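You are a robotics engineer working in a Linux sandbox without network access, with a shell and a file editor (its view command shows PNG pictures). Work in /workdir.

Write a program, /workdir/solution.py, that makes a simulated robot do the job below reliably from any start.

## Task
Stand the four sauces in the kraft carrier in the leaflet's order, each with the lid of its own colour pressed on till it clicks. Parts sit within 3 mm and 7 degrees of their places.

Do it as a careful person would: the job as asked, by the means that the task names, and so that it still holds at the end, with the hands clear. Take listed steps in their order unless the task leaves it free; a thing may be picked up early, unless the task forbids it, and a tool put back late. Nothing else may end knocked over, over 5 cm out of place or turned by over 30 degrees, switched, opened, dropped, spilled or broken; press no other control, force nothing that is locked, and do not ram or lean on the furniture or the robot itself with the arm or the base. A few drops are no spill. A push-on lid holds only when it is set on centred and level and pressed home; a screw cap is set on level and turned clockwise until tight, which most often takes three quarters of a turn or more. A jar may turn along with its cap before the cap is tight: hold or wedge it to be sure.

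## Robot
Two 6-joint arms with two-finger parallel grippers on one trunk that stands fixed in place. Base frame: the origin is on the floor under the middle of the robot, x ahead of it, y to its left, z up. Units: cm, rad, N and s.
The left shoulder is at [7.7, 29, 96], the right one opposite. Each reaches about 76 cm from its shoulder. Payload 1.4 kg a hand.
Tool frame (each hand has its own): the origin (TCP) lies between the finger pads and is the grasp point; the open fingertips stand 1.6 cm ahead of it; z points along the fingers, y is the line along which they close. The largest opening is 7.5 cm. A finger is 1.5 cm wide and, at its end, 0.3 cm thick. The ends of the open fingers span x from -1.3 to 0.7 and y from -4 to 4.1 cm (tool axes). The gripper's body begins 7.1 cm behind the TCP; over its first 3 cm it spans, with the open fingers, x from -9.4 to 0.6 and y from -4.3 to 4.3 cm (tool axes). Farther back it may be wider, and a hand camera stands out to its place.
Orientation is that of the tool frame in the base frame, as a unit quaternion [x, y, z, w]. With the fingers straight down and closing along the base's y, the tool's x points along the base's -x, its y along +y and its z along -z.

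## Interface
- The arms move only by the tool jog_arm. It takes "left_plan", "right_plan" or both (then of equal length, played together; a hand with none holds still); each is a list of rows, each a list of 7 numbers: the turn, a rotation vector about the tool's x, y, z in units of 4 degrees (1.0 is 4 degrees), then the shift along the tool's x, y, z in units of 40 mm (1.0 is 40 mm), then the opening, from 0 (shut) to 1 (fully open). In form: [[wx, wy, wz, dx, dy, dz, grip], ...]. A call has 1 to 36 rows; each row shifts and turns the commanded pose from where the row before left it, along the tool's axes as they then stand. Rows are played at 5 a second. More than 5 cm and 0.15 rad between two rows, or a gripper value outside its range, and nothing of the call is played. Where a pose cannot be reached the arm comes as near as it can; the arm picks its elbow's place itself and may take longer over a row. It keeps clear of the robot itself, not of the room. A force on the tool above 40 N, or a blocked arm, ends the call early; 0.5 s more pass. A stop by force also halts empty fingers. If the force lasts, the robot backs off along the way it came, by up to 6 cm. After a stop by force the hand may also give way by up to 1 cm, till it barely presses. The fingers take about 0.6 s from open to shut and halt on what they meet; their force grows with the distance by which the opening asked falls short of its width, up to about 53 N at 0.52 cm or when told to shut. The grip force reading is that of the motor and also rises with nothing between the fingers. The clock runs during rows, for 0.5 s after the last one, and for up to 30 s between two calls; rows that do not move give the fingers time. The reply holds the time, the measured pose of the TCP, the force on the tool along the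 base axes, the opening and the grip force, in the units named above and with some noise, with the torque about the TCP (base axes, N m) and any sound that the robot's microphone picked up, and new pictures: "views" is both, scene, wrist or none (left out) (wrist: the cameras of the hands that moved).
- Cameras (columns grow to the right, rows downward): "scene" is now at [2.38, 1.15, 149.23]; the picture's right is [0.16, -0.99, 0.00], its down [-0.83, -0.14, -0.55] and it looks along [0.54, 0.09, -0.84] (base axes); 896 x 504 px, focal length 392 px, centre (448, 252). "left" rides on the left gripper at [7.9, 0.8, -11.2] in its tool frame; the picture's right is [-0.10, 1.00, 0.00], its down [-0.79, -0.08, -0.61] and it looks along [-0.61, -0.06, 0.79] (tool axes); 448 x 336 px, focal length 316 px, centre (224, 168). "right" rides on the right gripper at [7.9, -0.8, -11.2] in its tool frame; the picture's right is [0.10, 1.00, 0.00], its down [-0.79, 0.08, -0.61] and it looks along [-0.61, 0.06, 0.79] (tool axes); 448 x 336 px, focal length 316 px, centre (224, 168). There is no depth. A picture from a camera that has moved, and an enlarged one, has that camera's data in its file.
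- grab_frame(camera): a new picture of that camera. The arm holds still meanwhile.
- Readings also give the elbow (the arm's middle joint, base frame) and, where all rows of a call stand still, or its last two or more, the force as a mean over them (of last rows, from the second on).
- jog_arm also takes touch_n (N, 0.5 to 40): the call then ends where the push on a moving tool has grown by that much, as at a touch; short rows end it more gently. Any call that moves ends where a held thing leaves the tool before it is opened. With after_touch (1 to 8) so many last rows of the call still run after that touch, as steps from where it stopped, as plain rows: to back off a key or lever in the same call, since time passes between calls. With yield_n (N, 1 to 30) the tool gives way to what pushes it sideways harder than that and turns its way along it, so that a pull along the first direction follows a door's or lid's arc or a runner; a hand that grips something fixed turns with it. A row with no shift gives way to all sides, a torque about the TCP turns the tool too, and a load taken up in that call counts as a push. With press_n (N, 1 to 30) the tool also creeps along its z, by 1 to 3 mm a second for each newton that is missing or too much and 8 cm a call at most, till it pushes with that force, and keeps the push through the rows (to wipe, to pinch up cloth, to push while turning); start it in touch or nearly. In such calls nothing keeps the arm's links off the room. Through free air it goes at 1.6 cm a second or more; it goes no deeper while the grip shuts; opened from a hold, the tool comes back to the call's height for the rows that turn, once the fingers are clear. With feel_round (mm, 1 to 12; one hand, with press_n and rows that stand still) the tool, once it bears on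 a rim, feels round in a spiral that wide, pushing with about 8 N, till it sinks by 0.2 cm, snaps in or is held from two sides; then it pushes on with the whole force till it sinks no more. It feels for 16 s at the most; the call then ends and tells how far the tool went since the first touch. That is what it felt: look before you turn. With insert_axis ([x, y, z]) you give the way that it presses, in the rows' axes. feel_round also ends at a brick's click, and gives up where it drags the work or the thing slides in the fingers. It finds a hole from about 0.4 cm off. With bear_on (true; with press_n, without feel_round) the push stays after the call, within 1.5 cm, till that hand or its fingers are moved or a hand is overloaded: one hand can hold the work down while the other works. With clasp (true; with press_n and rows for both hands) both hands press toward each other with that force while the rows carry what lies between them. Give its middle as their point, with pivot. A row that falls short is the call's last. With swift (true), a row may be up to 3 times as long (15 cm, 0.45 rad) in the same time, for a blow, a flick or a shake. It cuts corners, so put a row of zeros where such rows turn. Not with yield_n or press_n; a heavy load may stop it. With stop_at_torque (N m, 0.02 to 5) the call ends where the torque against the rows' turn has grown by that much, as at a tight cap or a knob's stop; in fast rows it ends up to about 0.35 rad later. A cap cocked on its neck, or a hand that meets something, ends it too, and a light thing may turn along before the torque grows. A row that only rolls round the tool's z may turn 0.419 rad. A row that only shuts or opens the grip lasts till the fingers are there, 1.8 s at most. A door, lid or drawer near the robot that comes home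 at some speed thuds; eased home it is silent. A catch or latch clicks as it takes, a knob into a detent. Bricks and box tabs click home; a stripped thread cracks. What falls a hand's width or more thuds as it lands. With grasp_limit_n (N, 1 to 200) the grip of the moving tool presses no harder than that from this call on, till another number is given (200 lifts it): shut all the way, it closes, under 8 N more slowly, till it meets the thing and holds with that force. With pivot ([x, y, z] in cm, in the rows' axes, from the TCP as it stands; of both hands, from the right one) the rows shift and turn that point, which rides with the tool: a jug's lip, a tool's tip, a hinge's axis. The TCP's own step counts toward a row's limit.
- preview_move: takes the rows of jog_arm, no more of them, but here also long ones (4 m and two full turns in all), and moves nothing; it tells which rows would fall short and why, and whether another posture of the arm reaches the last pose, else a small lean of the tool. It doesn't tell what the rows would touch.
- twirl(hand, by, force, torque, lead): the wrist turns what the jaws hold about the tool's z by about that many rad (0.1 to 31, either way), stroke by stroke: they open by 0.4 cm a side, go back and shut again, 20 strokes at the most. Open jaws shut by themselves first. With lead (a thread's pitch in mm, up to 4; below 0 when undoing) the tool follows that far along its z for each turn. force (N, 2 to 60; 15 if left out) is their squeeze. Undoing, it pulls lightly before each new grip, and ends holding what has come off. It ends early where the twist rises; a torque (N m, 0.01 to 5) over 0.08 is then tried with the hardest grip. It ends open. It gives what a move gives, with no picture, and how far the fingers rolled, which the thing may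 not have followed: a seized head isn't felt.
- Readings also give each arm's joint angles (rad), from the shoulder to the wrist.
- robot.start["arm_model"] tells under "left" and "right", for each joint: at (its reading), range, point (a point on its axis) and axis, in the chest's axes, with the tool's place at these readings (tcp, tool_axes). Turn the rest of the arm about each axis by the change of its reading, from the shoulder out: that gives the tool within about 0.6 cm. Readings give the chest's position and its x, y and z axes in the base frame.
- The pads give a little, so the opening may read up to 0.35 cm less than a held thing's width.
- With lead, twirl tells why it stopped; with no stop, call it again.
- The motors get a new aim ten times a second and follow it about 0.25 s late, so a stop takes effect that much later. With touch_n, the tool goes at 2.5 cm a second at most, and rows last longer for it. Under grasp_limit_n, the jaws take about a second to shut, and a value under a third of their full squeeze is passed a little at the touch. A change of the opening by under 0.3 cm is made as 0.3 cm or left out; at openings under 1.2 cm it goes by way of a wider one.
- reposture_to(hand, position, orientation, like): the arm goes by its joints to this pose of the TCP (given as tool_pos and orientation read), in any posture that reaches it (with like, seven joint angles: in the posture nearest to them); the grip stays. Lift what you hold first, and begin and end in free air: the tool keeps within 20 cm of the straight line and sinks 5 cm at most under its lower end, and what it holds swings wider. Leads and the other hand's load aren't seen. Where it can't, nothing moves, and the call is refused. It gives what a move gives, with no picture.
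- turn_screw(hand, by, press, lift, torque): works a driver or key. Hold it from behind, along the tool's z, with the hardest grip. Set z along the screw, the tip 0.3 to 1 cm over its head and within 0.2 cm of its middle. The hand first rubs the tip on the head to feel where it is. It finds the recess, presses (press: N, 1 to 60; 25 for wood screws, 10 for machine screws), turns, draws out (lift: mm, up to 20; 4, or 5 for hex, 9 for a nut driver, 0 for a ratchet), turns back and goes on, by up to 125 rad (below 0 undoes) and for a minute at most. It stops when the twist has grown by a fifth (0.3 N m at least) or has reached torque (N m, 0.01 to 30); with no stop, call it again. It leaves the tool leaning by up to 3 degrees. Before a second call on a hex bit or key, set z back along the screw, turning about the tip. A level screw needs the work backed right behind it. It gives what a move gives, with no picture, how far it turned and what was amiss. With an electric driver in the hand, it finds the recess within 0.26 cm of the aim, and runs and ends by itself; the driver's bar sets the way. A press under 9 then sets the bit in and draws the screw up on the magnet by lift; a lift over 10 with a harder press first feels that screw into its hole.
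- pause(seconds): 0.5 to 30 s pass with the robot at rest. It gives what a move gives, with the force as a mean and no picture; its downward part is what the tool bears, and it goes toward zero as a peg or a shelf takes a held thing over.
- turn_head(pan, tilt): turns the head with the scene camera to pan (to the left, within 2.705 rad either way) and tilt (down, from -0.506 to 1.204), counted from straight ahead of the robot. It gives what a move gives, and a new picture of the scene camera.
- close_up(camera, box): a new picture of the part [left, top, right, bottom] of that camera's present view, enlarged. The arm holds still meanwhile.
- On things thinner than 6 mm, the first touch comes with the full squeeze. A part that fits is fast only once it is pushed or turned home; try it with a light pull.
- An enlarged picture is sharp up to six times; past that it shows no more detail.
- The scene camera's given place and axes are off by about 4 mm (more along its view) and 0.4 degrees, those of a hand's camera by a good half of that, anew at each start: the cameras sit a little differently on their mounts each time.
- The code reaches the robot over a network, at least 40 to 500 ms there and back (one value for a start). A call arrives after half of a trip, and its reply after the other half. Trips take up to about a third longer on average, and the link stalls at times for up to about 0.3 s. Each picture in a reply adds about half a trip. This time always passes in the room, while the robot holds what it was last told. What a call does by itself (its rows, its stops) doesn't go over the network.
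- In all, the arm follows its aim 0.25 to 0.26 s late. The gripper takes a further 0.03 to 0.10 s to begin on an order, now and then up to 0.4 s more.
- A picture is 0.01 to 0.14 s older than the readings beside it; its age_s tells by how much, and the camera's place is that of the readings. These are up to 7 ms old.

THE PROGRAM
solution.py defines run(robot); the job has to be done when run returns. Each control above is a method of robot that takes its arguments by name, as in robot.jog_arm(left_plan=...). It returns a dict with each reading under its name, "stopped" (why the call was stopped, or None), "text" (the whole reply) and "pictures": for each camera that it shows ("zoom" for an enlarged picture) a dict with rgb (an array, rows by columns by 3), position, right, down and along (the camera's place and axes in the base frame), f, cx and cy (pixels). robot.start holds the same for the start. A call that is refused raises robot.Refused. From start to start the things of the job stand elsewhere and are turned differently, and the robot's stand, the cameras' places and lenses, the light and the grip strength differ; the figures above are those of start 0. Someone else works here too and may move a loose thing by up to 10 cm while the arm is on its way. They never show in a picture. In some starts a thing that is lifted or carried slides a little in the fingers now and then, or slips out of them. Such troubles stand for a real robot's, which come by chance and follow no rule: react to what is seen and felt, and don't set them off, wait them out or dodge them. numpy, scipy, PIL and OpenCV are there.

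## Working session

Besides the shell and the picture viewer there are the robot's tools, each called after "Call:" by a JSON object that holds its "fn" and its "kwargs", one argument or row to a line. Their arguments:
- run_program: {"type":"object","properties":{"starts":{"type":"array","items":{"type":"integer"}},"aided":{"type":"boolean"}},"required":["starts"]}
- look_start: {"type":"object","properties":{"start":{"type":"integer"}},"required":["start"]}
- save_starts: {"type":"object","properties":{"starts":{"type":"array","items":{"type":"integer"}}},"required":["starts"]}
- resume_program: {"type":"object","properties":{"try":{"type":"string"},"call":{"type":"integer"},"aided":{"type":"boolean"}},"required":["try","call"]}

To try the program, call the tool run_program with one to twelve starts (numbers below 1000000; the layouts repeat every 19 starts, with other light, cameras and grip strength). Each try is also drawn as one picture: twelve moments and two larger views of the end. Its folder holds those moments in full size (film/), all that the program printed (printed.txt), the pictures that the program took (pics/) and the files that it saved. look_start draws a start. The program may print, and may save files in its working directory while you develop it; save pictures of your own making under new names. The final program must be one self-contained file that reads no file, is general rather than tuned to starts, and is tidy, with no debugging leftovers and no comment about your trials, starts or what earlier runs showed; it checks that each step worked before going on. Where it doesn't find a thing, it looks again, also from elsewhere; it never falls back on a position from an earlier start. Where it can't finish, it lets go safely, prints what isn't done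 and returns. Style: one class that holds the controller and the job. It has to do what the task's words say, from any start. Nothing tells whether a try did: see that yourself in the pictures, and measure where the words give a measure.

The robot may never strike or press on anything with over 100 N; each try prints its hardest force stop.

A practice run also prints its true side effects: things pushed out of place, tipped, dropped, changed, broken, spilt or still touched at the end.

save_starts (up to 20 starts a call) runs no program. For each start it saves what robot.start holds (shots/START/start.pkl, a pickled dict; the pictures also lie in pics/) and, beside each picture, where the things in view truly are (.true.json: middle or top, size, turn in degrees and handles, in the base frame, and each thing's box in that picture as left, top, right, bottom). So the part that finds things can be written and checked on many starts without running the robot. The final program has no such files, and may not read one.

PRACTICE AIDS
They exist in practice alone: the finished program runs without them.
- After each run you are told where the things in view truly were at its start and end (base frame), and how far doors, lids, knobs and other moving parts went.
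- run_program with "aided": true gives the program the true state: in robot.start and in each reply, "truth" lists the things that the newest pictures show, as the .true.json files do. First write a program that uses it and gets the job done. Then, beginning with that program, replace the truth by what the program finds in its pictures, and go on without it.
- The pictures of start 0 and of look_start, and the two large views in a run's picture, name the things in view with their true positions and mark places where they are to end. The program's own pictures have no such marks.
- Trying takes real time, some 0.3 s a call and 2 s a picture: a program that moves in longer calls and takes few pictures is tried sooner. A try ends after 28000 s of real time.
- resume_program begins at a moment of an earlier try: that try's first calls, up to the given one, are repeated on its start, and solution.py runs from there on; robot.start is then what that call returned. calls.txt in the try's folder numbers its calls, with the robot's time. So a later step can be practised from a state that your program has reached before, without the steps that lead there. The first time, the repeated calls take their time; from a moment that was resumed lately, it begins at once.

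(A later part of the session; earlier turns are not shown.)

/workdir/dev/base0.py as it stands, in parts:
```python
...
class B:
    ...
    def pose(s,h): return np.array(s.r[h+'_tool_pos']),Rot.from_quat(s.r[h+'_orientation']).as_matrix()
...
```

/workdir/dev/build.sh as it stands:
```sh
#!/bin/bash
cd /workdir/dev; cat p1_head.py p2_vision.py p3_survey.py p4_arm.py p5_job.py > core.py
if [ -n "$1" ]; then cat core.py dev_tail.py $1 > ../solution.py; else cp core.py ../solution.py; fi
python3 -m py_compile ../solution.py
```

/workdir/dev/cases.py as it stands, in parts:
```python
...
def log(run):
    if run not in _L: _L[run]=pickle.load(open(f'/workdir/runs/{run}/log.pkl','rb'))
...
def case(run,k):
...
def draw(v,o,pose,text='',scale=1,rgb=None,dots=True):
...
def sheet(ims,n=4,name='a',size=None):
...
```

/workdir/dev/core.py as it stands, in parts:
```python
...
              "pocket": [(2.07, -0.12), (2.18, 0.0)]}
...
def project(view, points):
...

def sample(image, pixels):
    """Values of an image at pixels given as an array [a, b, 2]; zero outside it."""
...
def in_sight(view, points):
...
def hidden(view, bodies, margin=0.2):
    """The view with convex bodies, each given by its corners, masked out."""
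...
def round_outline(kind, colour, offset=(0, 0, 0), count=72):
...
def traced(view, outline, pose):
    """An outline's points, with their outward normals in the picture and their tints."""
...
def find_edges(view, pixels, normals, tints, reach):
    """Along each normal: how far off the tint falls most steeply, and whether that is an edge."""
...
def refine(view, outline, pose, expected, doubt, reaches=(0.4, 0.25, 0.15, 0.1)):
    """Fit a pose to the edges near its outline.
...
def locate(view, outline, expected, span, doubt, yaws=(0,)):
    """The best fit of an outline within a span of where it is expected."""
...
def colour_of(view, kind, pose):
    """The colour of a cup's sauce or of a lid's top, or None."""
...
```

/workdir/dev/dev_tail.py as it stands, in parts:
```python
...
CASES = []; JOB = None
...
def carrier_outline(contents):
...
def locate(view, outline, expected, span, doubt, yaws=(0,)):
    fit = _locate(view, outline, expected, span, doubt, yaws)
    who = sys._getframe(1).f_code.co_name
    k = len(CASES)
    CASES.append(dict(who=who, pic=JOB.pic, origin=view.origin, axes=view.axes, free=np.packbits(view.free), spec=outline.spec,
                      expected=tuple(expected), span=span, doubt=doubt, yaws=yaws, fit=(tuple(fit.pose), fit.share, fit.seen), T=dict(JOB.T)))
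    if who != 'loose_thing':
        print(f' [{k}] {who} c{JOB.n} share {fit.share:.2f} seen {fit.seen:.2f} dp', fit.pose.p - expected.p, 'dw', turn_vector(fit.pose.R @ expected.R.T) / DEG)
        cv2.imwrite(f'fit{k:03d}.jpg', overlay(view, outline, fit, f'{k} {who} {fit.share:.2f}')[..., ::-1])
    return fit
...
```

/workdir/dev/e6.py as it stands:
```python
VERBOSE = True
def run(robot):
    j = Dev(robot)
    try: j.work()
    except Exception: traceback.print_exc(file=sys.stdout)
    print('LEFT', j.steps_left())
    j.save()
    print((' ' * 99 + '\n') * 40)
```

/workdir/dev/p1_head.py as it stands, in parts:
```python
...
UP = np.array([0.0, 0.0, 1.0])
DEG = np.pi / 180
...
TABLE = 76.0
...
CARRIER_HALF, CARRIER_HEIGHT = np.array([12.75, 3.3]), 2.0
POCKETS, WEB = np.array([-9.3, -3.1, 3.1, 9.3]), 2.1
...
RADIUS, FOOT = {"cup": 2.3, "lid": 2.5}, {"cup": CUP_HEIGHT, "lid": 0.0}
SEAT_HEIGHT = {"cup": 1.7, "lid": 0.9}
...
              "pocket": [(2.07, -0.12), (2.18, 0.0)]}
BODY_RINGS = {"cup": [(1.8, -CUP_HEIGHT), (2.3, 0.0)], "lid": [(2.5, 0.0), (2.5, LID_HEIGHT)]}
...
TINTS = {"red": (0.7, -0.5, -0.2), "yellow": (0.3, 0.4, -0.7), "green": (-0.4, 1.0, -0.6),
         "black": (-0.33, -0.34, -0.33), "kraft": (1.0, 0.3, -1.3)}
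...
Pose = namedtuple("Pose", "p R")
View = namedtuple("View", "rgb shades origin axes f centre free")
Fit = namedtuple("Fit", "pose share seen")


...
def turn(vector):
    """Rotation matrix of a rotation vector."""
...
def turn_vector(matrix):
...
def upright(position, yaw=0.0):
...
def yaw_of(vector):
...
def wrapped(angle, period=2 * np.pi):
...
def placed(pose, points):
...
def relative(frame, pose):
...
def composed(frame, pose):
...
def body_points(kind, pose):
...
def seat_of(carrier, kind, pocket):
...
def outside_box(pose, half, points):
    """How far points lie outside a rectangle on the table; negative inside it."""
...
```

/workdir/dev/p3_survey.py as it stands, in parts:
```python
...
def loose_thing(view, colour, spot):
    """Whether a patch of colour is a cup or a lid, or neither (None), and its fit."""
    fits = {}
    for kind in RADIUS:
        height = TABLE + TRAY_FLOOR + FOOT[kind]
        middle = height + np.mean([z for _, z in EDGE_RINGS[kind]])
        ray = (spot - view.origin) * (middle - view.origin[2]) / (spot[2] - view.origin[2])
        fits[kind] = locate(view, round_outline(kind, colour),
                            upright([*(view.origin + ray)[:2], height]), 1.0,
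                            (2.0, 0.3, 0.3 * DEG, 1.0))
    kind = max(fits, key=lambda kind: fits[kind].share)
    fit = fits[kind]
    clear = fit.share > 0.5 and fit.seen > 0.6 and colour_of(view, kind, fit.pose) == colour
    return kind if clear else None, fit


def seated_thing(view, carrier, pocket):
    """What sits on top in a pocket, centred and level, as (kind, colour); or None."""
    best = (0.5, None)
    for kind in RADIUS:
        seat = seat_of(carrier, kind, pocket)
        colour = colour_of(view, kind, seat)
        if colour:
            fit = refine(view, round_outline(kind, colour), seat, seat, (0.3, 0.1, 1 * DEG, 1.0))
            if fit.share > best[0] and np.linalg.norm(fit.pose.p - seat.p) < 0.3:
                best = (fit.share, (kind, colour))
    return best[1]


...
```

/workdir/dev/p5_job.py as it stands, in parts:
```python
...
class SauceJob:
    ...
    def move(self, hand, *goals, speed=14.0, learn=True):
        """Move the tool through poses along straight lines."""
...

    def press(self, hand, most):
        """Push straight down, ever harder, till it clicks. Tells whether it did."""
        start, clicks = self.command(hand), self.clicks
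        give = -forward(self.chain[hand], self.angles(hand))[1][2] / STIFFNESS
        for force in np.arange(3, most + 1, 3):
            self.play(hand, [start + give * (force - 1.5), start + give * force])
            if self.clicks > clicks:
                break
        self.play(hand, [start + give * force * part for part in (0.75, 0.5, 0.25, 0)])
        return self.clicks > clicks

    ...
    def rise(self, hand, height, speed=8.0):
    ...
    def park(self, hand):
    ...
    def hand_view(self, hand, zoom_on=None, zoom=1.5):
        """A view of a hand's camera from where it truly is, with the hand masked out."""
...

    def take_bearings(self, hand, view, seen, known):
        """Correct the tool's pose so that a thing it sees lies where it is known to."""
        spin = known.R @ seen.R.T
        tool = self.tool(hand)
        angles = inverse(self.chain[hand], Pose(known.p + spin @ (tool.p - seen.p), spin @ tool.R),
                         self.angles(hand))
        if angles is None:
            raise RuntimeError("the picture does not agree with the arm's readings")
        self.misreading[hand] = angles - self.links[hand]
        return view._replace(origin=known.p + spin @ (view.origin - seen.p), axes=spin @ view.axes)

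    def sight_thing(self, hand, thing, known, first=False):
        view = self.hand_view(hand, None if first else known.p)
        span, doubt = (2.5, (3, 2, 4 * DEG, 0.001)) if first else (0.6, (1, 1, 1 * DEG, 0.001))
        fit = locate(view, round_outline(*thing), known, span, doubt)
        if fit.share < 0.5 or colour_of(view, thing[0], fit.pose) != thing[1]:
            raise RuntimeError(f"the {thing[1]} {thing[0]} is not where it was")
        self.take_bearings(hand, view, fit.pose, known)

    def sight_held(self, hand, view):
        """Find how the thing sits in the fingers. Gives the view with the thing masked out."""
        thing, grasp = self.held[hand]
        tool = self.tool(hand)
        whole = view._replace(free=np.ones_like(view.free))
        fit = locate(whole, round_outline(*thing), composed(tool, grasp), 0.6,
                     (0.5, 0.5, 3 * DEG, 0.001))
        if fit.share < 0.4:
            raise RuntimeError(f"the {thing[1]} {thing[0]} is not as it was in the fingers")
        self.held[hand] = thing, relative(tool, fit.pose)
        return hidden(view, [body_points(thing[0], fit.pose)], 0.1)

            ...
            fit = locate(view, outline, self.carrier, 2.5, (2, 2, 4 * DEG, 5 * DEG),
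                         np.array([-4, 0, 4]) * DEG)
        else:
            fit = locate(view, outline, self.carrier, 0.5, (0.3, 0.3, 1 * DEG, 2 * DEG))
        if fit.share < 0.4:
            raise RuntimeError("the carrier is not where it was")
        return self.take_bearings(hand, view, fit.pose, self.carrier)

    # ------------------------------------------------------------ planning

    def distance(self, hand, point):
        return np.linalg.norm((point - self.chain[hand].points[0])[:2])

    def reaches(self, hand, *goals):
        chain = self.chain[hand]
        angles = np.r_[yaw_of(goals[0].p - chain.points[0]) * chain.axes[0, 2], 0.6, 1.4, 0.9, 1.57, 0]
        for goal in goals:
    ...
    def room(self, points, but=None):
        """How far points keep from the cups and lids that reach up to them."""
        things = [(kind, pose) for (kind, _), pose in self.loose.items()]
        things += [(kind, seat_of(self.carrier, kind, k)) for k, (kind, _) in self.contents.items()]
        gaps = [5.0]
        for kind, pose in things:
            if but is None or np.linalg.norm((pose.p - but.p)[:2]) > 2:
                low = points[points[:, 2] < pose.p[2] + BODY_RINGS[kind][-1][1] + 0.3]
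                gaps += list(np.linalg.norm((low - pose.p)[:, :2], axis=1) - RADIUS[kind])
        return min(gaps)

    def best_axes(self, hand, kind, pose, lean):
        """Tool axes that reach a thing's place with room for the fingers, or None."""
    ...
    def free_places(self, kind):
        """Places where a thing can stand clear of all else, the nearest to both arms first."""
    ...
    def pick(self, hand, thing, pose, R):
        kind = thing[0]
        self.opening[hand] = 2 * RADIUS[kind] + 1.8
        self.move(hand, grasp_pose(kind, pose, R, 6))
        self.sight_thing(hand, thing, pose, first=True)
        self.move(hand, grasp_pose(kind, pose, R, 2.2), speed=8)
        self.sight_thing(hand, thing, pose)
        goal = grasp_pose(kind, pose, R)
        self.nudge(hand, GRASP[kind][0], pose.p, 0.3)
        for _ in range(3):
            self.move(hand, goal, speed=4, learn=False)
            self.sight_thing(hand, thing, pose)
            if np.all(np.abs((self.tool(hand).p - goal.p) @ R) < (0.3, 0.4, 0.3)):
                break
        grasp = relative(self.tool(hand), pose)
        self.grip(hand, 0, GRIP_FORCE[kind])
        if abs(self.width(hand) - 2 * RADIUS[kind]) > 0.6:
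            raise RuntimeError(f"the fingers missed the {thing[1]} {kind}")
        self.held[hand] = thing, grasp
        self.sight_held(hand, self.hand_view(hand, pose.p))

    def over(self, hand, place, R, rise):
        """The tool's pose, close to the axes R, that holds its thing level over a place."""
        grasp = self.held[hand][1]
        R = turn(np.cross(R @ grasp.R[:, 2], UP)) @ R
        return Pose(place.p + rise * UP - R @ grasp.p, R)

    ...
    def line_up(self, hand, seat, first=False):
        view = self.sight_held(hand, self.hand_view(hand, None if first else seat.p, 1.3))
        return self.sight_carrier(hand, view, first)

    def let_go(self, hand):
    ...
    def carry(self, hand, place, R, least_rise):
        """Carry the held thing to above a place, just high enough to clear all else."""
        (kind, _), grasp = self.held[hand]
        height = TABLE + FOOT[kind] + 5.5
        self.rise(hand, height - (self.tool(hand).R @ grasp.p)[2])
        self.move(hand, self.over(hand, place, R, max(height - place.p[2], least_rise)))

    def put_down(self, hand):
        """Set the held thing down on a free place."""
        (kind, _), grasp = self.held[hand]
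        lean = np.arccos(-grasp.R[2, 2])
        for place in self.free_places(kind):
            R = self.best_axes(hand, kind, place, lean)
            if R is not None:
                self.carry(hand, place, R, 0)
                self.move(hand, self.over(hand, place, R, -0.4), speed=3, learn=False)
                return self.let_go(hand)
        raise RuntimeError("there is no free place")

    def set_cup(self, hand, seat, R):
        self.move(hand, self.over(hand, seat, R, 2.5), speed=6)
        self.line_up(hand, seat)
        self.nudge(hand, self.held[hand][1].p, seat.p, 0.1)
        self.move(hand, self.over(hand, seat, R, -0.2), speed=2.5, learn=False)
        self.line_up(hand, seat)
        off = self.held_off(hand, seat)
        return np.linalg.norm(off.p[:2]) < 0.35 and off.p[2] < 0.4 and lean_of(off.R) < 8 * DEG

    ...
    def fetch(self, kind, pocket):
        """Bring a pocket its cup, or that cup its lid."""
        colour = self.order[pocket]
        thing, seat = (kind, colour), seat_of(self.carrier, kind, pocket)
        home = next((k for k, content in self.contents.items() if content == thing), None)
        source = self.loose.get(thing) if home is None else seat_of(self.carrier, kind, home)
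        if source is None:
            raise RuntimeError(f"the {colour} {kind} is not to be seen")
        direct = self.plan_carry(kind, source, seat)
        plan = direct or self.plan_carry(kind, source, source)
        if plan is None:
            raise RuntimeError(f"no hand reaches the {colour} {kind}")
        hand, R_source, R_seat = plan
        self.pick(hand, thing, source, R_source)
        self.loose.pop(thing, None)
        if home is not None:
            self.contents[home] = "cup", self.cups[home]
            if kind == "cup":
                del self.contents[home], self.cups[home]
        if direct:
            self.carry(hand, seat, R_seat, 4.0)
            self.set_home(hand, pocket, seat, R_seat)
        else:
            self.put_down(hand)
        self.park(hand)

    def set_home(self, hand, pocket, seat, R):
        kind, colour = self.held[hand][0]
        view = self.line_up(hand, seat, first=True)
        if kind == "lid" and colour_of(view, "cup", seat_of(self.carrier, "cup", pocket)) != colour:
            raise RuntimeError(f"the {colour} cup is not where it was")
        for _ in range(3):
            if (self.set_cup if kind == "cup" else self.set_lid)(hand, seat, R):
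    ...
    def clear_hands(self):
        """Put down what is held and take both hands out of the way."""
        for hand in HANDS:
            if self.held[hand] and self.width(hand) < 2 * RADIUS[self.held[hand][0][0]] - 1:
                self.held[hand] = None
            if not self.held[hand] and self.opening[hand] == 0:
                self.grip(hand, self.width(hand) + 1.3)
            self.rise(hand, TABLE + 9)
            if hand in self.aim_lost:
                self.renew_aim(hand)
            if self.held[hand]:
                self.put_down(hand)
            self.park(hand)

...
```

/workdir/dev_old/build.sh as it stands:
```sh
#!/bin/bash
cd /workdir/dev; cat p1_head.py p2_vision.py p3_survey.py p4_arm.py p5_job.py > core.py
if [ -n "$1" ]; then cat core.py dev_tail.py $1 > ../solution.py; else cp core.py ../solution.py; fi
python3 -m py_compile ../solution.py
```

```bash
cd /workdir/dev && cat > t18.py <<'EOF'
from cases import *
import sys
ims=[]
for run in sys.argv[1:]:
  for k,c in enumerate(log(run)['cases']):
    if c['who']=='sight_held' and c['spec'][1]=='lid':
        c,v,o,p=case(run,k); f=locate(v,o,Pose(*c['expected']),c['span'],c['doubt'])
        print(run,k,'%.2f'%f.share,f.pose.p-c['expected'][0],turn_vector(f.pose.R@c['expected'][1].T)/DEG)
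        ims.append(draw(v,o,f.pose,f'{k} {f.share:.2f}'))
sheet(ims[:12],4,size=(448,336))
EOF
python3 t18.py 010_start0 010_start13; python3 t13.py 010_start0 010_start1 010_start7 010_start13 009_start1 009_start7 | tail -8; python3 t18.py 010_start0 010_start13 >/dev/null
```

```text
010_start0 190 0.83 [-0.24 -0.01 -0.03] [-0.26  0.49 -0.  ]
010_start0 191 0.56 [ 0.03  0.07 -0.  ] [ 2.34  1.59 -0.  ]
010_start0 193 0.68 [ 0.21  0.06 -0.34] [-1.44 -6.83  0.  ]
010_start0 195 0.83 [-0.17 -0.1   0.33] [-0.12  5.26  0.  ]
010_start0 211 0.81 [-0.05 -0.16 -0.04] [-0.02 -0.09 -0.  ]
010_start0 212 0.64 [ 0.05  0.03 -0.09] [0.21 0.51 0.  ]
010_start0 214 0.72 [-0.02 -0.02  0.03] [ 0.09 -0.68  0.  ]
010_start0 216 0.64 [ 0.15  0.05 -0.27] [-3.89 -2.86  0.01]
010_start0 230 0.83 [-0.18  0.07  0.03] [-0.11  0.74  0.  ]
010_start0 231 0.61 [ 0.02 -0.03 -0.07] [-3.53 -2.06  0.  ]
010_start13 146 0.88 [ 0.03 -0.33 -0.04] [ 0.03 -0.26 -0.  ]
010_start13 147 0.54 [-0.23 -0.18  0.22] [-2.07 -0.9  -0.  ]
010_start13 103 1 true ('cup', 'yellow') got None ('0.00', array([-0.  ,  0.01, -0.  ]), 'yellow') carrier 0.67
010_start13 103 2 true ('cup', 'green') got None ('0.33', array([-0.04,  0.12,  0.  ]), 'green') carrier 0.67
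010_start13 132 0 true ('cup', 'red') got None ('0.39', array([-0.04,  0.01,  0.  ]), 'red') carrier 0.62
010_start13 132 1 true ('cup', 'yellow') got None ('0.44', array([-0.03,  0.11, -0.  ]), 'yellow') carrier 0.62
010_start13 132 2 true ('cup', 'green') got None ('0.42', array([-0.04,  0.11, -0.  ]), 'green') carrier 0.62
010_start13 132 3 true ('cup', 'black') got None ('0.00', array([ 0.04, -0.03,  0.  ]), 'black') carrier 0.62
009_start1 63 0 true ('cup', 'red') got None ('0.44', array([-0.03, -0.02, -0.  ]), 'red') carrier 0.72
39 [0.   0.   0.04 0.22 0.43]
```

View /workdir/pics/a.png

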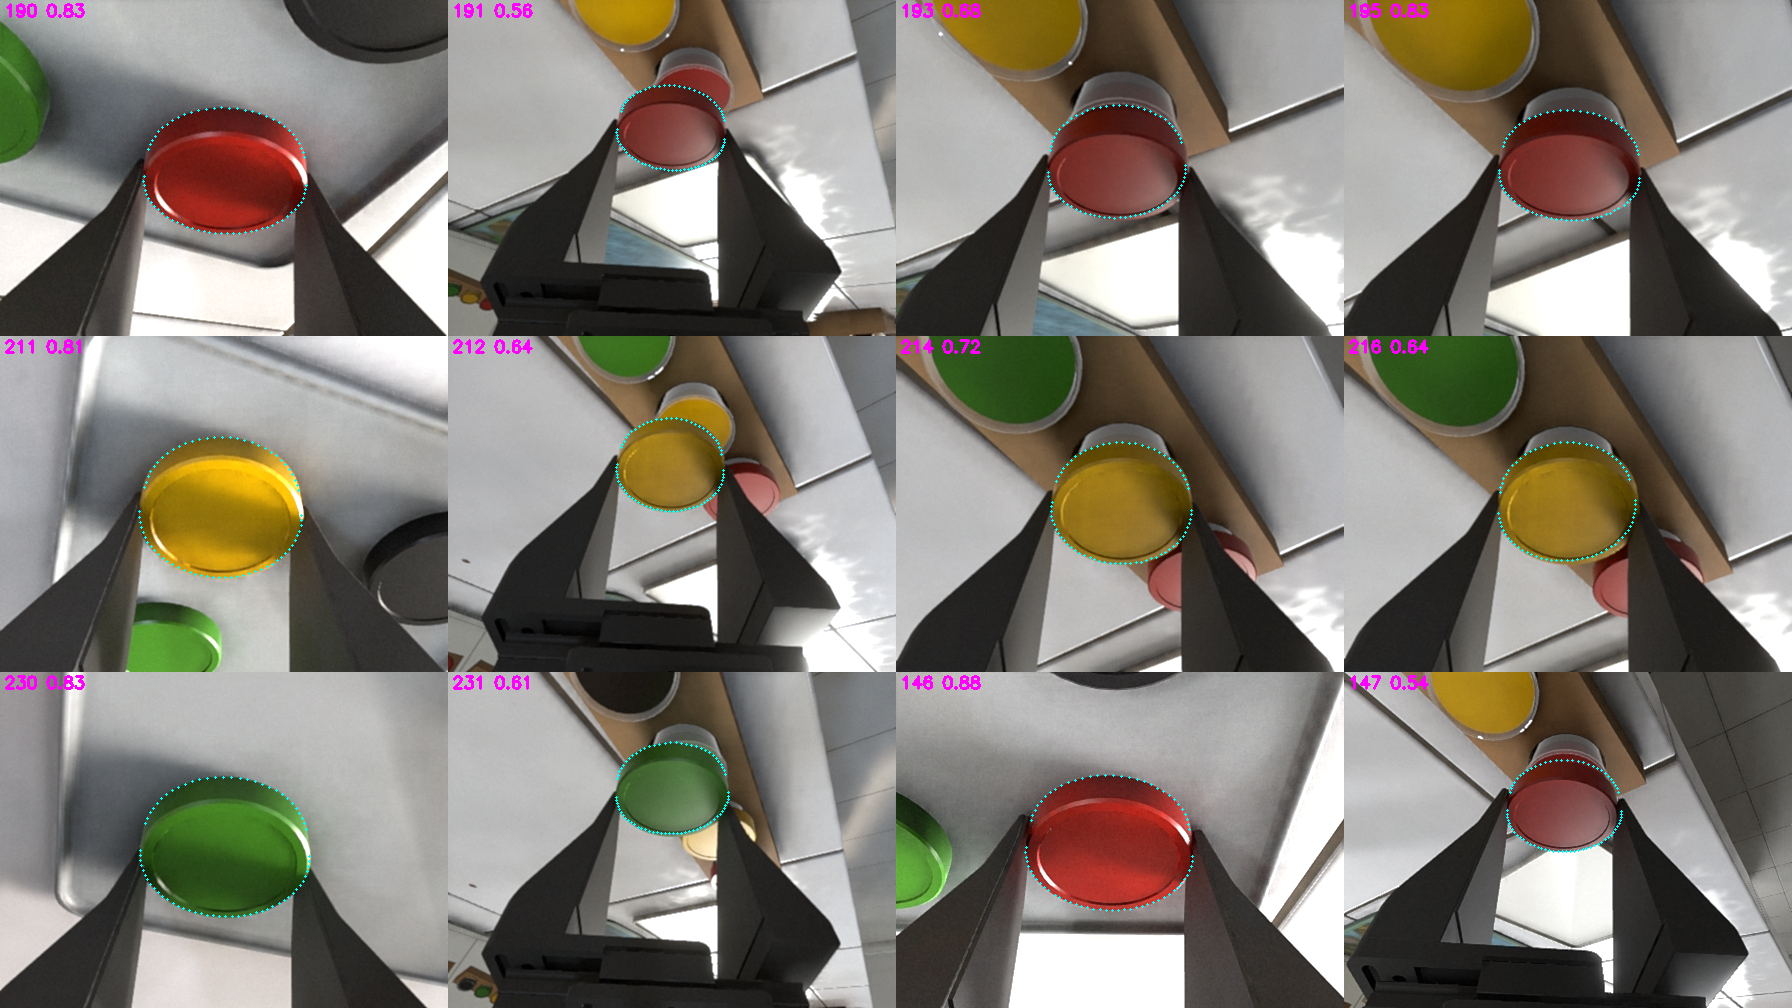

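```bash
cd /workdir/dev && cat > t19.py <<'EOF'
# radial position of the sauce edge round seated cups, measured on the plane z = rim-0.22, head and hand views
from cases import *
import sys
acc={}
for run in sys.argv[1:]:
  for k,c in enumerate(log(run)['cases']):
    if c['who'] not in('find_carrier','sight_carrier') or not c['spec'][1] or c['fit'][1]<0.6: continue
    c,v,o,p=case(run,k); T=p['T']; tc=T['kraft cup carrier']
    C=Pose(*c['fit'][0])
    yaw=yaw_of(C.R[:,0]); TC=upright([*tc['centre'][:2],78],yaw+wrapped(tc['yaw']*DEG-yaw,np.pi))
    for j,(kind,col) in c['spec'][1].items():
        if kind!='cup': continue
        t=[t for n,t in T.items() if n.startswith(col) and 'portion' in n][0]
        if t['tilt']>2 or abs(t['centre'][2]-78)>.1: continue
        q=relative(TC,upright(np.array(t['centre'])+1.7*UP)).p
        cen=placed(C,q-0.22*UP); h=cen-v.origin; el=np.arcsin(-h[2]/np.linalg.norm(h))/DEG; a0=yaw_of(h)
        ang=a0+np.arange(16)*np.pi/8; out=np.c_[np.cos(ang),np.sin(ang),0*ang]
        r=np.arange(1.5,2.7,0.01); P=cen+out[:,None]*r[:,None]
        ok=in_sight(v,cen+2.3*out)&in_sight(v,cen+1.6*out)
        px=project(v,P); S=sample(v.shades,px)@np.array(TINTS[col]); 
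        e=r[np.argmin(gaussian_filter1d(S,3,axis=1,order=1),axis=1)]; e[~ok]=np.nan
        acc.setdefault((c['who'],col),[]).append((el,e))
for key,L in sorted(acc.items()):
    print(key,len(L),'elev %.0f'%np.median([l[0] for l in L])); print('   ',np.nanmedian([l[1] for l in L],axis=0))
EOF
python3 t19.py 010_start0 010_start1 010_start7 010_start13 2>/dev/null
```

```text
('find_carrier', 'black') 3 elev 62
    [2.02 1.99 2.01 2.04 2.08 2.09 2.03 2.04 2.07 2.11 2.13 2.14 2.09 2.08 2.1  2.06]
('find_carrier', 'green') 6 elev 63
    [2.04 2.04 2.05 2.07 2.1  2.11 2.08 2.06 2.07 2.07 2.1  2.12 2.09 2.07 2.06 2.05]
('find_carrier', 'red') 14 elev 61
    [2.05 2.05 2.07 2.08 2.11 2.13 2.08 2.05 2.03 2.02 2.06 2.09 2.07 2.06 2.05 2.05]
('find_carrier', 'yellow') 10 elev 62
    [2.04 2.05 2.06 2.08 2.11 2.12 2.09 2.06 2.04 2.03 2.06 2.09 2.07 2.04 2.04 2.03]
('sight_carrier', 'black') 7 elev 55
    [1.88 1.93 2.02 2.1  2.18  nan  nan  nan  nan  nan  nan  nan  nan  nan 1.87 1.86]
('sight_carrier', 'green') 24 elev 63
    [2.14 2.11 2.08 2.06 2.   1.97 1.98  nan  nan  nan 2.04 2.18 2.2  2.2  2.18 2.16]
('sight_carrier', 'red') 42 elev 48
    [2.09 2.12 2.13 2.15 2.   1.97 1.9  1.91 2.03 2.04 2.02 2.01 2.11 2.08 2.08 2.08]
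('sight_carrier', 'yellow') 31 elev 60
    [2.04 2.03 2.08 2.08 2.09 2.09 2.02 1.94 1.91 1.95 2.02 2.09 2.1  2.09 2.08 2.06]
```

```bash
cd /workdir/runs && grep -B2 -A1 -E "grip (left|right) 0 10" 010_start0/printed.txt 010_start13/printed.txt | grep -E "grip|sight" | cut -c1-150; cd ../dev; cat > t20.py <<'EOF'
from cases import *
import sys
ims=[]
for run,k in [('010_start0',70),('010_start0',145),('010_start13',74),('010_start7',62)]:
    c,v,o,p=case(run,k); f=locate(v,o,Pose(*c['expected']),c['span'],c['doubt'])
    im=draw(v,o,f.pose,'',2,dots=False); u=(project(v,f.pose.p)*2).astype(int)
    ims.append(np.pad(im,((300,300),(300,300),(0,0)))[u[1]+60:u[1]+500,u[0]+60:u[0]+540])
sheet(ims,4)
EOF
python3 t20.py
```

```text
010_start0/printed.txt- [42] sight_carrier c26 share 0.77 seen 0.67 dp [-0.02 -0.05  0.02] dw [-0.37  0.12 -0.08]
010_start0/printed.txt:   grip left 0 10 -> 6.51 9.5
010_start0/printed.txt- [66] sight_thing c47 share 0.99 seen 1.00 dp [ 0.02  0.   -0.  ] dw [ 0.05 -0.02  0.  ]
010_start0/printed.txt:   grip left 0 10 -> 4.37 6.3
010_start0/printed.txt- [67] sight_held c49 share 0.97 seen 1.00 dp [ 0.2   0.09 -0.21] dw [-0.09 -1.    0.  ]
010_start0/printed.txt- [116] sight_thing c84 share 0.97 seen 1.00 dp [-0.08  0.    0.07] dw [0.05 0.06 0.  ]
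010_start0/printed.txt:   grip left 0 10 -> 4.29 10.3
010_start0/printed.txt- [117] sight_held c86 share 1.00 seen 1.00 dp [ 0.32 -0.06 -0.21] dw [-0.01 -1.55  0.  ]
010_start0/printed.txt- [141] sight_thing c112 share 1.00 seen 1.00 dp [-0.03  0.05  0.04] dw [ 0.06  0.2  -0.  ]
010_start0/printed.txt:   grip left 0 10 -> 4.33 10.1
010_start0/printed.txt- [142] sight_held c114 share 1.00 seen 1.00 dp [0.42 0.05 0.12] dw [ 0.59 -1.8   0.  ]
010_start0/printed.txt- [164] sight_thing c137 share 1.00 seen 1.00 dp [-0.02  0.    0.03] dw [0.19 0.03 0.  ]
010_start0/printed.txt:   grip left 0 10 -> 4.37 7.6
010_start0/printed.txt- [165] sight_held c139 share 1.00 seen 1.00 dp [ 0.25  0.15 -0.13] dw [ 0.19 -0.88  0.  ]
010_start13/printed.txt- [21] sight_carrier c17 share 0.72 seen 0.63 dp [ 0.02 -0.07  0.05] dw [-0.13 -0.22  0.06]
010_start13/printed.txt:   grip left 0 10 -> 6.51 11.0
010_start13/printed.txt- [43] sight_thing c35 share 0.99 seen 1.00 dp [-0.05 -0.01 -0.01] dw [-0.35  0.15 -0.  ]
010_start13/printed.txt:   grip left 0 10 -> 4.43 5.9
010_start13/printed.txt- [44] sight_held c37 share 0.93 seen 1.00 dp [ 0.14 -0.33  0.11] dw [-0.06 -0.85  0.  ]
010_start13/printed.txt- [70] sight_thing c60 share 0.81 seen 1.00 dp [-0.09 -0.04  0.08] dw [-0.11  0.13 -0.  ]
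010_start13/printed.txt:   grip left 0 10 -> 4.29 9.5
010_start13/printed.txt- [71] sight_held c62 share 0.78 seen 1.00 dp [ 0.19 -0.3  -0.11] dw [ 0.03 -1.41 -0.  ]
010_start13/printed.txt- [95] sight_thing c84 share 0.97 seen 1.00 dp [-0.   -0.01  0.01] dw [-0.21  0.31  0.  ]
010_start13/printed.txt:   grip left 0 10 -> 4.32 10.9
010_start13/printed.txt- [96] sight_held c86 share 0.94 seen 1.00 dp [ 0.25 -0.27 -0.24] dw [ 0.39 -1.37  0.  ]
010_start13/printed.txt- [118] sight_thing c110 share 0.99 seen 1.00 dp [-0.01  0.01  0.03] dw [-0.09  0.01 -0.  ]
010_start13/printed.txt:   grip left 0 10 -> 4.43 6.5
010_start13/printed.txt- [119] sight_held c112 share 0.97 seen 1.00 dp [ 0.23 -0.17  0.04] dw [ 0.24 -0.63  0.  ]
```

View /workdir/pics/a.png

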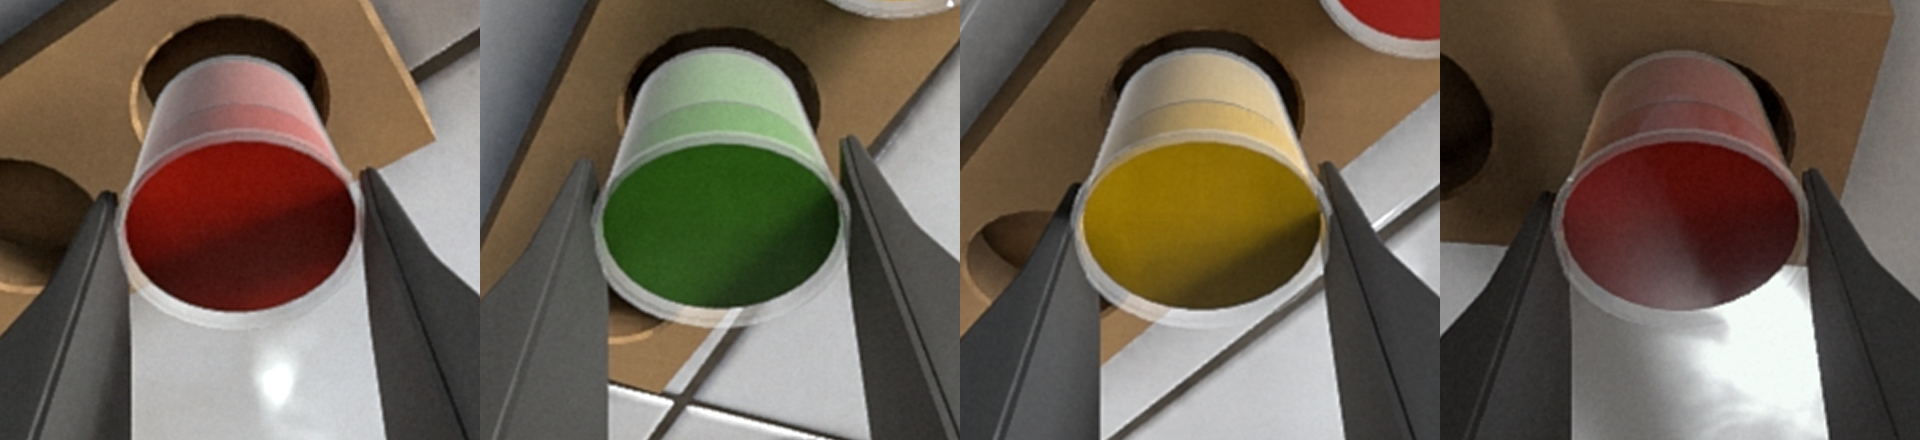

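```bash
cd /workdir/dev && cat > t21.py <<'EOF'
from cases import *
import core, sys, multiprocessing as mp
runs=['010_start0','010_start1','010_start7','010_start13']
data=[]
for run in runs:
    L=log(run)['cases']
    for k,c in enumerate(L[:-1]):
      if c['who']!='sight_held' or L[k+1]['who']!='sight_carrier' or L[k+1]['pic']!=c['pic'] or c['spec'][1]!='cup': continue
      c,v,o,p=case(run,k); c2,v2,o2,_=case(run,k+1)
      col=c['spec'][2]; T=p['T']; t=[t for n,t in T.items() if n.startswith(col) and 'portion' in n][0]
      if t['tilt']>4 or c2['fit'][1]<0.6: continue
      data.append((c,v,Pose(*c2['fit'][0]),t,T['kraft cup carrier'],col))
def job(a):
    sx,sy=a
    core.EDGE_RINGS['cup']=[(2.07,-.22),(2.14,0)]
    rows=[]
    for c,v,g,t,tc,col in data:
        base=round_outline('cup',col); e=Pose(*c['fit'][0])
        y=e.R.T@v.axes[:,0]; y[2]=0; y/=np.linalg.norm(y); x=np.cross(y,UP)
        M=np.eye(3)+(sy-1)*np.outer(y,y)+(sx-1)*np.outer(x,x)
        def o(eye):
            P,Tn,ti=base(eye); return P@M,Tn@M,ti
        f=refine(v,o,e,Pose(*c['expected']),(1,1,5*DEG,0.001))
        yaw=yaw_of(g.R[:,0]); TC=upright([*tc['centre'][:2],78],yaw+wrapped(tc['yaw']*DEG-yaw,np.pi))
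        centre=placed(f.pose,[0,0,-1.7]); d=TC.R@(relative(g,upright(centre)).p-relative(TC,upright(t['centre'])).p)
        h=centre-v.origin; h[2]=0; h/=np.linalg.norm(h); n=g.R.T@f.pose.R[:,2]; n=g.R@n-g.R[:,2]
        rows.append((d@h,d@np.cross(UP,h),d[2],f.share,n@h/DEG,n@np.cross(UP,h)/DEG))
    A=np.array(rows); return a,np.median(A,axis=0),A.std(axis=0)
for a in [(1,1),(.977,.977),(1,.97),(1,.95),(1.02,.96),(.99,.965)]: print(*job(a),flush=True)
EOF
OMP_NUM_THREADS=1 python3 t21.py
```

```text
(1, 1) [ 0.29 -0.02 -0.27  0.94  0.41 -0.11] [0.09 0.07 0.12 0.08 1.16 0.6 ]
(0.977, 0.977) [ 0.04 -0.02 -0.04  0.94  0.33 -0.11] [0.09 0.07 0.11 0.08 1.16 0.6 ]
(1, 0.97) [-0.05 -0.02  0.03  0.96  1.98 -0.17] [0.09 0.07 0.11 0.08 1.14 0.59]
(1, 0.95) [-0.29 -0.02  0.24  0.96  2.97 -0.23] [0.09 0.07 0.1  0.08 1.15 0.6 ]
(1.02, 0.96) [-0.19 -0.02  0.13  0.94  3.48 -0.24] [0.09 0.07 0.11 0.08 1.15 0.61]
(0.99, 0.965) [-0.11 -0.02  0.08  0.96  1.69 -0.17] [0.09 0.07 0.11 0.08 1.14 0.59]
```

```bash
cd /workdir/dev && python3 - <<'EOF'
import re
def sub(f,a,b,n=1):
    s=open(f).read(); assert s.count(a)>=1,(f,a); open(f,'w').write(s.replace(a,b) if n==0 else s.replace(a,b,n))
sub('p1_head.py','''EDGE_RINGS = {"cup": [(2.02, -0.22), (2.1, 0.0)], "lid": [(2.5, 0.0), (2.5, 0.92), (2.42, 1.0)],
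              "pocket": [(2.07, -0.12), (2.18, 0.0)]}''','''EDGE_RINGS = {"cup": [(2.07, -0.22), (2.14, 0.0)], "squeezed cup": [(2.02, -0.22), (2.09, 0.0)],
              "lid": [(2.5, 0.0), (2.5, 0.92), (2.42, 1.0)], "pocket": [(2.07, -0.12), (2.18, 0.0)]}''')
sub('p1_head.py','''Fit = namedtuple("Fit", "pose share seen")''','''Fit = namedtuple("Fit", "pose share seen")
Load = namedtuple("Load", "kind colour grasp source")''')
s=open('p5_job.py').read()
a=s.index('    def sight_held'); b=s.index('    # ------------------------------------------------------------ planning')
s=s[:a]+'''    def sight_held(self, hand, view, first=False):
        """Find how the thing sits in the fingers. Gives the view with the thing masked out.

        It counts as having slid only if another pose fits clearly better than the last one.
        """
        load, tool = self.held[hand], self.tool(hand)
        outline = round_outline("squeezed cup" if load.kind == "cup" else "lid", load.colour)
        whole, last = view._replace(free=np.ones_like(view.free)), composed(tool, load.grasp)
        fit = refine(whole, outline, last, last, (0.01, 0.01, 0.1 * DEG, 0.001), (0.1,))
        if first or fit.share < 0.85:
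            tipped = [Pose(last.p, turn(angle * DEG * tool.R[:, 1]) @ last.R)
                      for angle in ((0,) if fit.share > 0.6 else (0, -12, 12, -24, 24))]
            slid = max((locate(whole, outline, pose, 0.8, (0.5, 0.5, 3 * DEG, 0.001))
                        for pose in tipped), key=lambda other: other.share)
            if first or slid.share > fit.share + 0.15:
                fit = slid
        if fit.share < 0.4:
            raise RuntimeError(f"the {load.colour} {load.kind} is not as it was in the fingers")
        self.held[hand] = load._replace(grasp=relative(tool, fit.pose))
        return hidden(view, [body_points(load.kind, fit.pose)], 0.1)

    def sight_carrier(self, hand, view, first=False):
        """Take bearings on the carrier; it must fit better than it does one pocket along."""
        outline, loose = carrier_outline(self.contents), (2, 2, 4 * DEG, 5 * DEG)
        fit = locate(view, outline, self.carrier, 0.5, (0.3, 0.3, 1 * DEG, 2 * DEG))
        if first or fit.share < 0.55:
            fit = locate(view, outline, self.carrier, 2.5, loose, np.array([-4, 0, 4]) * DEG)
            along = [composed(fit.pose, upright([step, 0, 0])) for step in 2 * POCKETS[1:3]]
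            if any(refine(view, outline, pose, pose, loose).share > fit.share for pose in along):
                raise RuntimeError("the carrier has been moved")
        if fit.share < 0.45:
            raise RuntimeError("the carrier is not where it was")
        self.take_bearings(hand, view, fit.pose, self.carrier)

'''+s[b:]
s=s.replace('''        self.misreading[hand] = angles - self.links[hand]
        return view._replace(origin=known.p + spin @ (view.origin - seen.p), axes=spin @ view.axes)
''','''        self.misreading[hand] = angles - self.links[hand]
''')
s=s.replace('def take_bearings(self, hand, view, seen, known)','def take_bearings(self, hand, seen, known)').replace('self.take_bearings(hand, view, ','self.take_bearings(hand, ')
s=s.replace('gaps = [5.0]','gaps = [9.0]')
s=s.replace('''        self.held[hand] = thing, grasp
        self.sight_held(hand, self.hand_view(hand, pose.p))''','''        self.held[hand] = Load(*thing, grasp, pose)
        self.sight_held(hand, self.hand_view(hand, pose.p), first=True)''')
s=s.replace('self.held[hand][1]','self.held[hand].grasp')
s=s.replace('''        return self.sight_carrier(hand, view, first)''','''        self.sight_carrier(hand, view, first)''')
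s=s.replace('''        (kind, _), grasp = self.held[hand]
        height = TABLE + FOOT[kind] + 5.5
        self.rise(hand, height - (self.tool(hand).R @ grasp.p)[2])''','''        load = self.held[hand]
        height = TABLE + FOOT[load.kind] + 5.5
        self.rise(hand, height - (self.tool(hand).R @ load.grasp.p)[2])''')
a=s.index('    def put_down'); b=s.index('    def set_cup')
s=s[:a]+'''    def put_down(self, hand, back=True):
        """Set the held thing down where it was taken from, or else on a free place."""
        load = self.held[hand]
        lean = np.arccos(-load.grasp.R[2, 2])
        back &= outside_box(self.carrier, CARRIER_HALF, load.source.p) > 0
        for place in [load.source] * int(back) + self.free_places(load.kind):
            R = self.best_axes(hand, load.kind, place, lean)
            if R is not None:
                self.carry(hand, place, R, 0)
                self.move(hand, self.over(hand, place, R, -0.4), speed=3, learn=False)
                return self.let_go(hand)
        raise RuntimeError("there is no free place")

'''+s[b:]
s=s.replace('''            self.put_down(hand)
        self.park(hand)

    def set_home(self, hand, pocket, seat, R):
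        kind, colour = self.held[hand][0]
        view = self.line_up(hand, seat, first=True)
        if kind == "lid" and colour_of(view, "cup", seat_of(self.carrier, "cup", pocket)) != colour:
            raise RuntimeError(f"the {colour} cup is not where it was")
''','''            self.put_down(hand, back=False)
        self.park(hand)

    def set_home(self, hand, pocket, seat, R):
        kind, colour = self.held[hand][:2]
        self.line_up(hand, seat, first=True)
''')
s=s.replace('RADIUS[self.held[hand][0][0]]','RADIUS[self.held[hand].kind]')
open('p5_job.py','w').write(s)
sub('dev_tail.py',"    if who != 'loose_thing':","    if who == '<genexpr>': who = CASES[-1]['who'] = 'slid'\n    if who != 'loose_thing':")
sub('dev_tail.py',"    def press(self","""    def sight_held(self, hand, view, first=False):
        a = self.held[hand].grasp; v = super().sight_held(hand, view, first); b = self.held[hand].grasp
        if not first and np.linalg.norm(a.p - b.p) > 0.05: print('   SLID', b.p - a.p, turn_vector(b.R @ a.R.T) / DEG)
        return v
    def press(self""")
EOF
./build.sh e6.py; python3 t13.py 010_start0 010_start1 010_start7 010_start13 009_start1 009_start7 | tail -8
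```

```text
010_start0 149 0 true ('cup', 'red') got None ('0.25', array([-0.12,  0.02, -0.01]), 'red') carrier 0.62
010_start0 197 2 true ('cup', 'green') got None ('0.00', array([-0.09,  0.09, -0.01]), 'green') carrier 0.65
010_start7 115 0 true ('cup', 'red') got None ('0.00', array([0.03, 0.01, 0.  ]), 'red') carrier 0.72
010_start13 132 2 true ('cup', 'green') got None ('0.00', array([-0.04,  0.12, -0.  ]), 'green') carrier 0.63
39 [0.   0.   0.82 0.89 0.92]
```

```bash
cd /workdir/dev && cat > t22.py <<'EOF'
from cases import *
ims=[]
for run,k,j,col in [('010_start0',149,0,'red'),('010_start0',197,2,'green'),('010_start7',115,0,'red'),('010_start13',132,2,'green'),('010_start13',132,1,'yellow')]:
    c,v,o,p=case(run,k); e=Pose(*c['expected']); f=locate(v,o,e,c['span'],c['doubt'],c['yaws'])
    ray=f.pose.p-v.origin; err=ray*(78-f.pose.p[2])/ray[2]; v=v._replace(origin=v.origin+err); C=upright(f.pose.p+err,yaw_of(f.pose.R[:,0]))
    st=seat_of(C,'cup',j); o=round_outline('cup',col); ff=refine(v,o,st,st,(0.3,0.1,1*DEG,1.0))
    P,N,t=traced(v,o,ff.pose); per=v.f/np.linalg.norm(st.p-v.origin); off,sh=find_edges(v,project(v,P),N,t,5)
    print(ff.share,'err',err,'per_cm %.1f'%per,(off/per)[::6],sh.mean())
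    u=project(v,st.p).astype(int); im=draw(v,o,ff.pose,'',3)
    ims.append(np.pad(im,((190,190),(190,190),(0,0)))[3*u[1]:3*u[1]+380,3*u[0]:3*u[0]+380])
sheet(ims,5)
EOF
python3 t22.py
```

```text
0.25 err [ 0.31  0.   -0.59] per_cm 27.6 [ 0.03  0.01 -0.   -0.01 -0.01  0.    0.01  0.03  0.01 -0.01 -0.   -0.  ] 0.9861111111111112
0.0 err [ 0.31  0.   -0.6 ] per_cm 27.9 [ 0.01 -0.   -0.01 -0.01 -0.    0.01  0.02 -0.    0.   -0.   -0.01  0.03] 0.9722222222222222
0.0 err [ 0.33 -0.05 -0.63] per_cm 17.5 [ 0.07 -0.02 -0.07 -0.1  -0.1  -0.07 -0.01  0.05  0.08  0.12  0.12  0.09] 0.8611111111111112
0.0 err [-0.33  0.04  0.71] per_cm 28.1 [ 0.02  0.01 -0.01 -0.01 -0.01 -0.    0.02  0.04  0.   -0.   -0.    0.  ] 0.9583333333333334
0.8888888888888888 err [-0.33  0.04  0.71] per_cm 28.2 [ 0.01  0.   -0.   -0.    0.    0.    0.01  0.03 -0.   -0.   -0.01  0.02] 0.9444444444444444
```

View /workdir/pics/a.png

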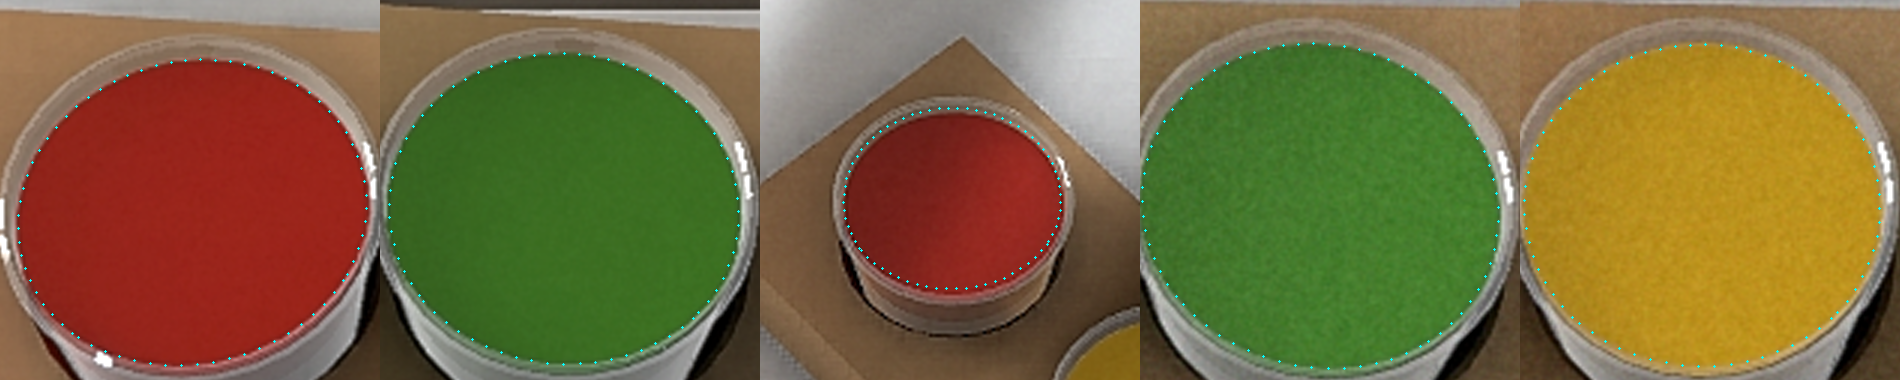

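```bash
cd /workdir/dev && sed -i 's/(2.0, 0.3, 0.3 \* DEG, 1.0))/(2.0, 0.3, 0.3 * DEG, 0.001))/; s/(0.3, 0.1, 1 \* DEG, 1.0))/(0.3, 0.1, 1 * DEG, 0.001))/' p3_survey.py && sed -i 's/1\*DEG,1.0)/1*DEG,0.001)/' t13.py && ./build.sh e6.py; python3 t13.py 010_start0 010_start1 010_start7 010_start13 009_start1 009_start7 | tail -8
```

```text
39 [0.76 0.8  0.9  0.93 0.94]
```

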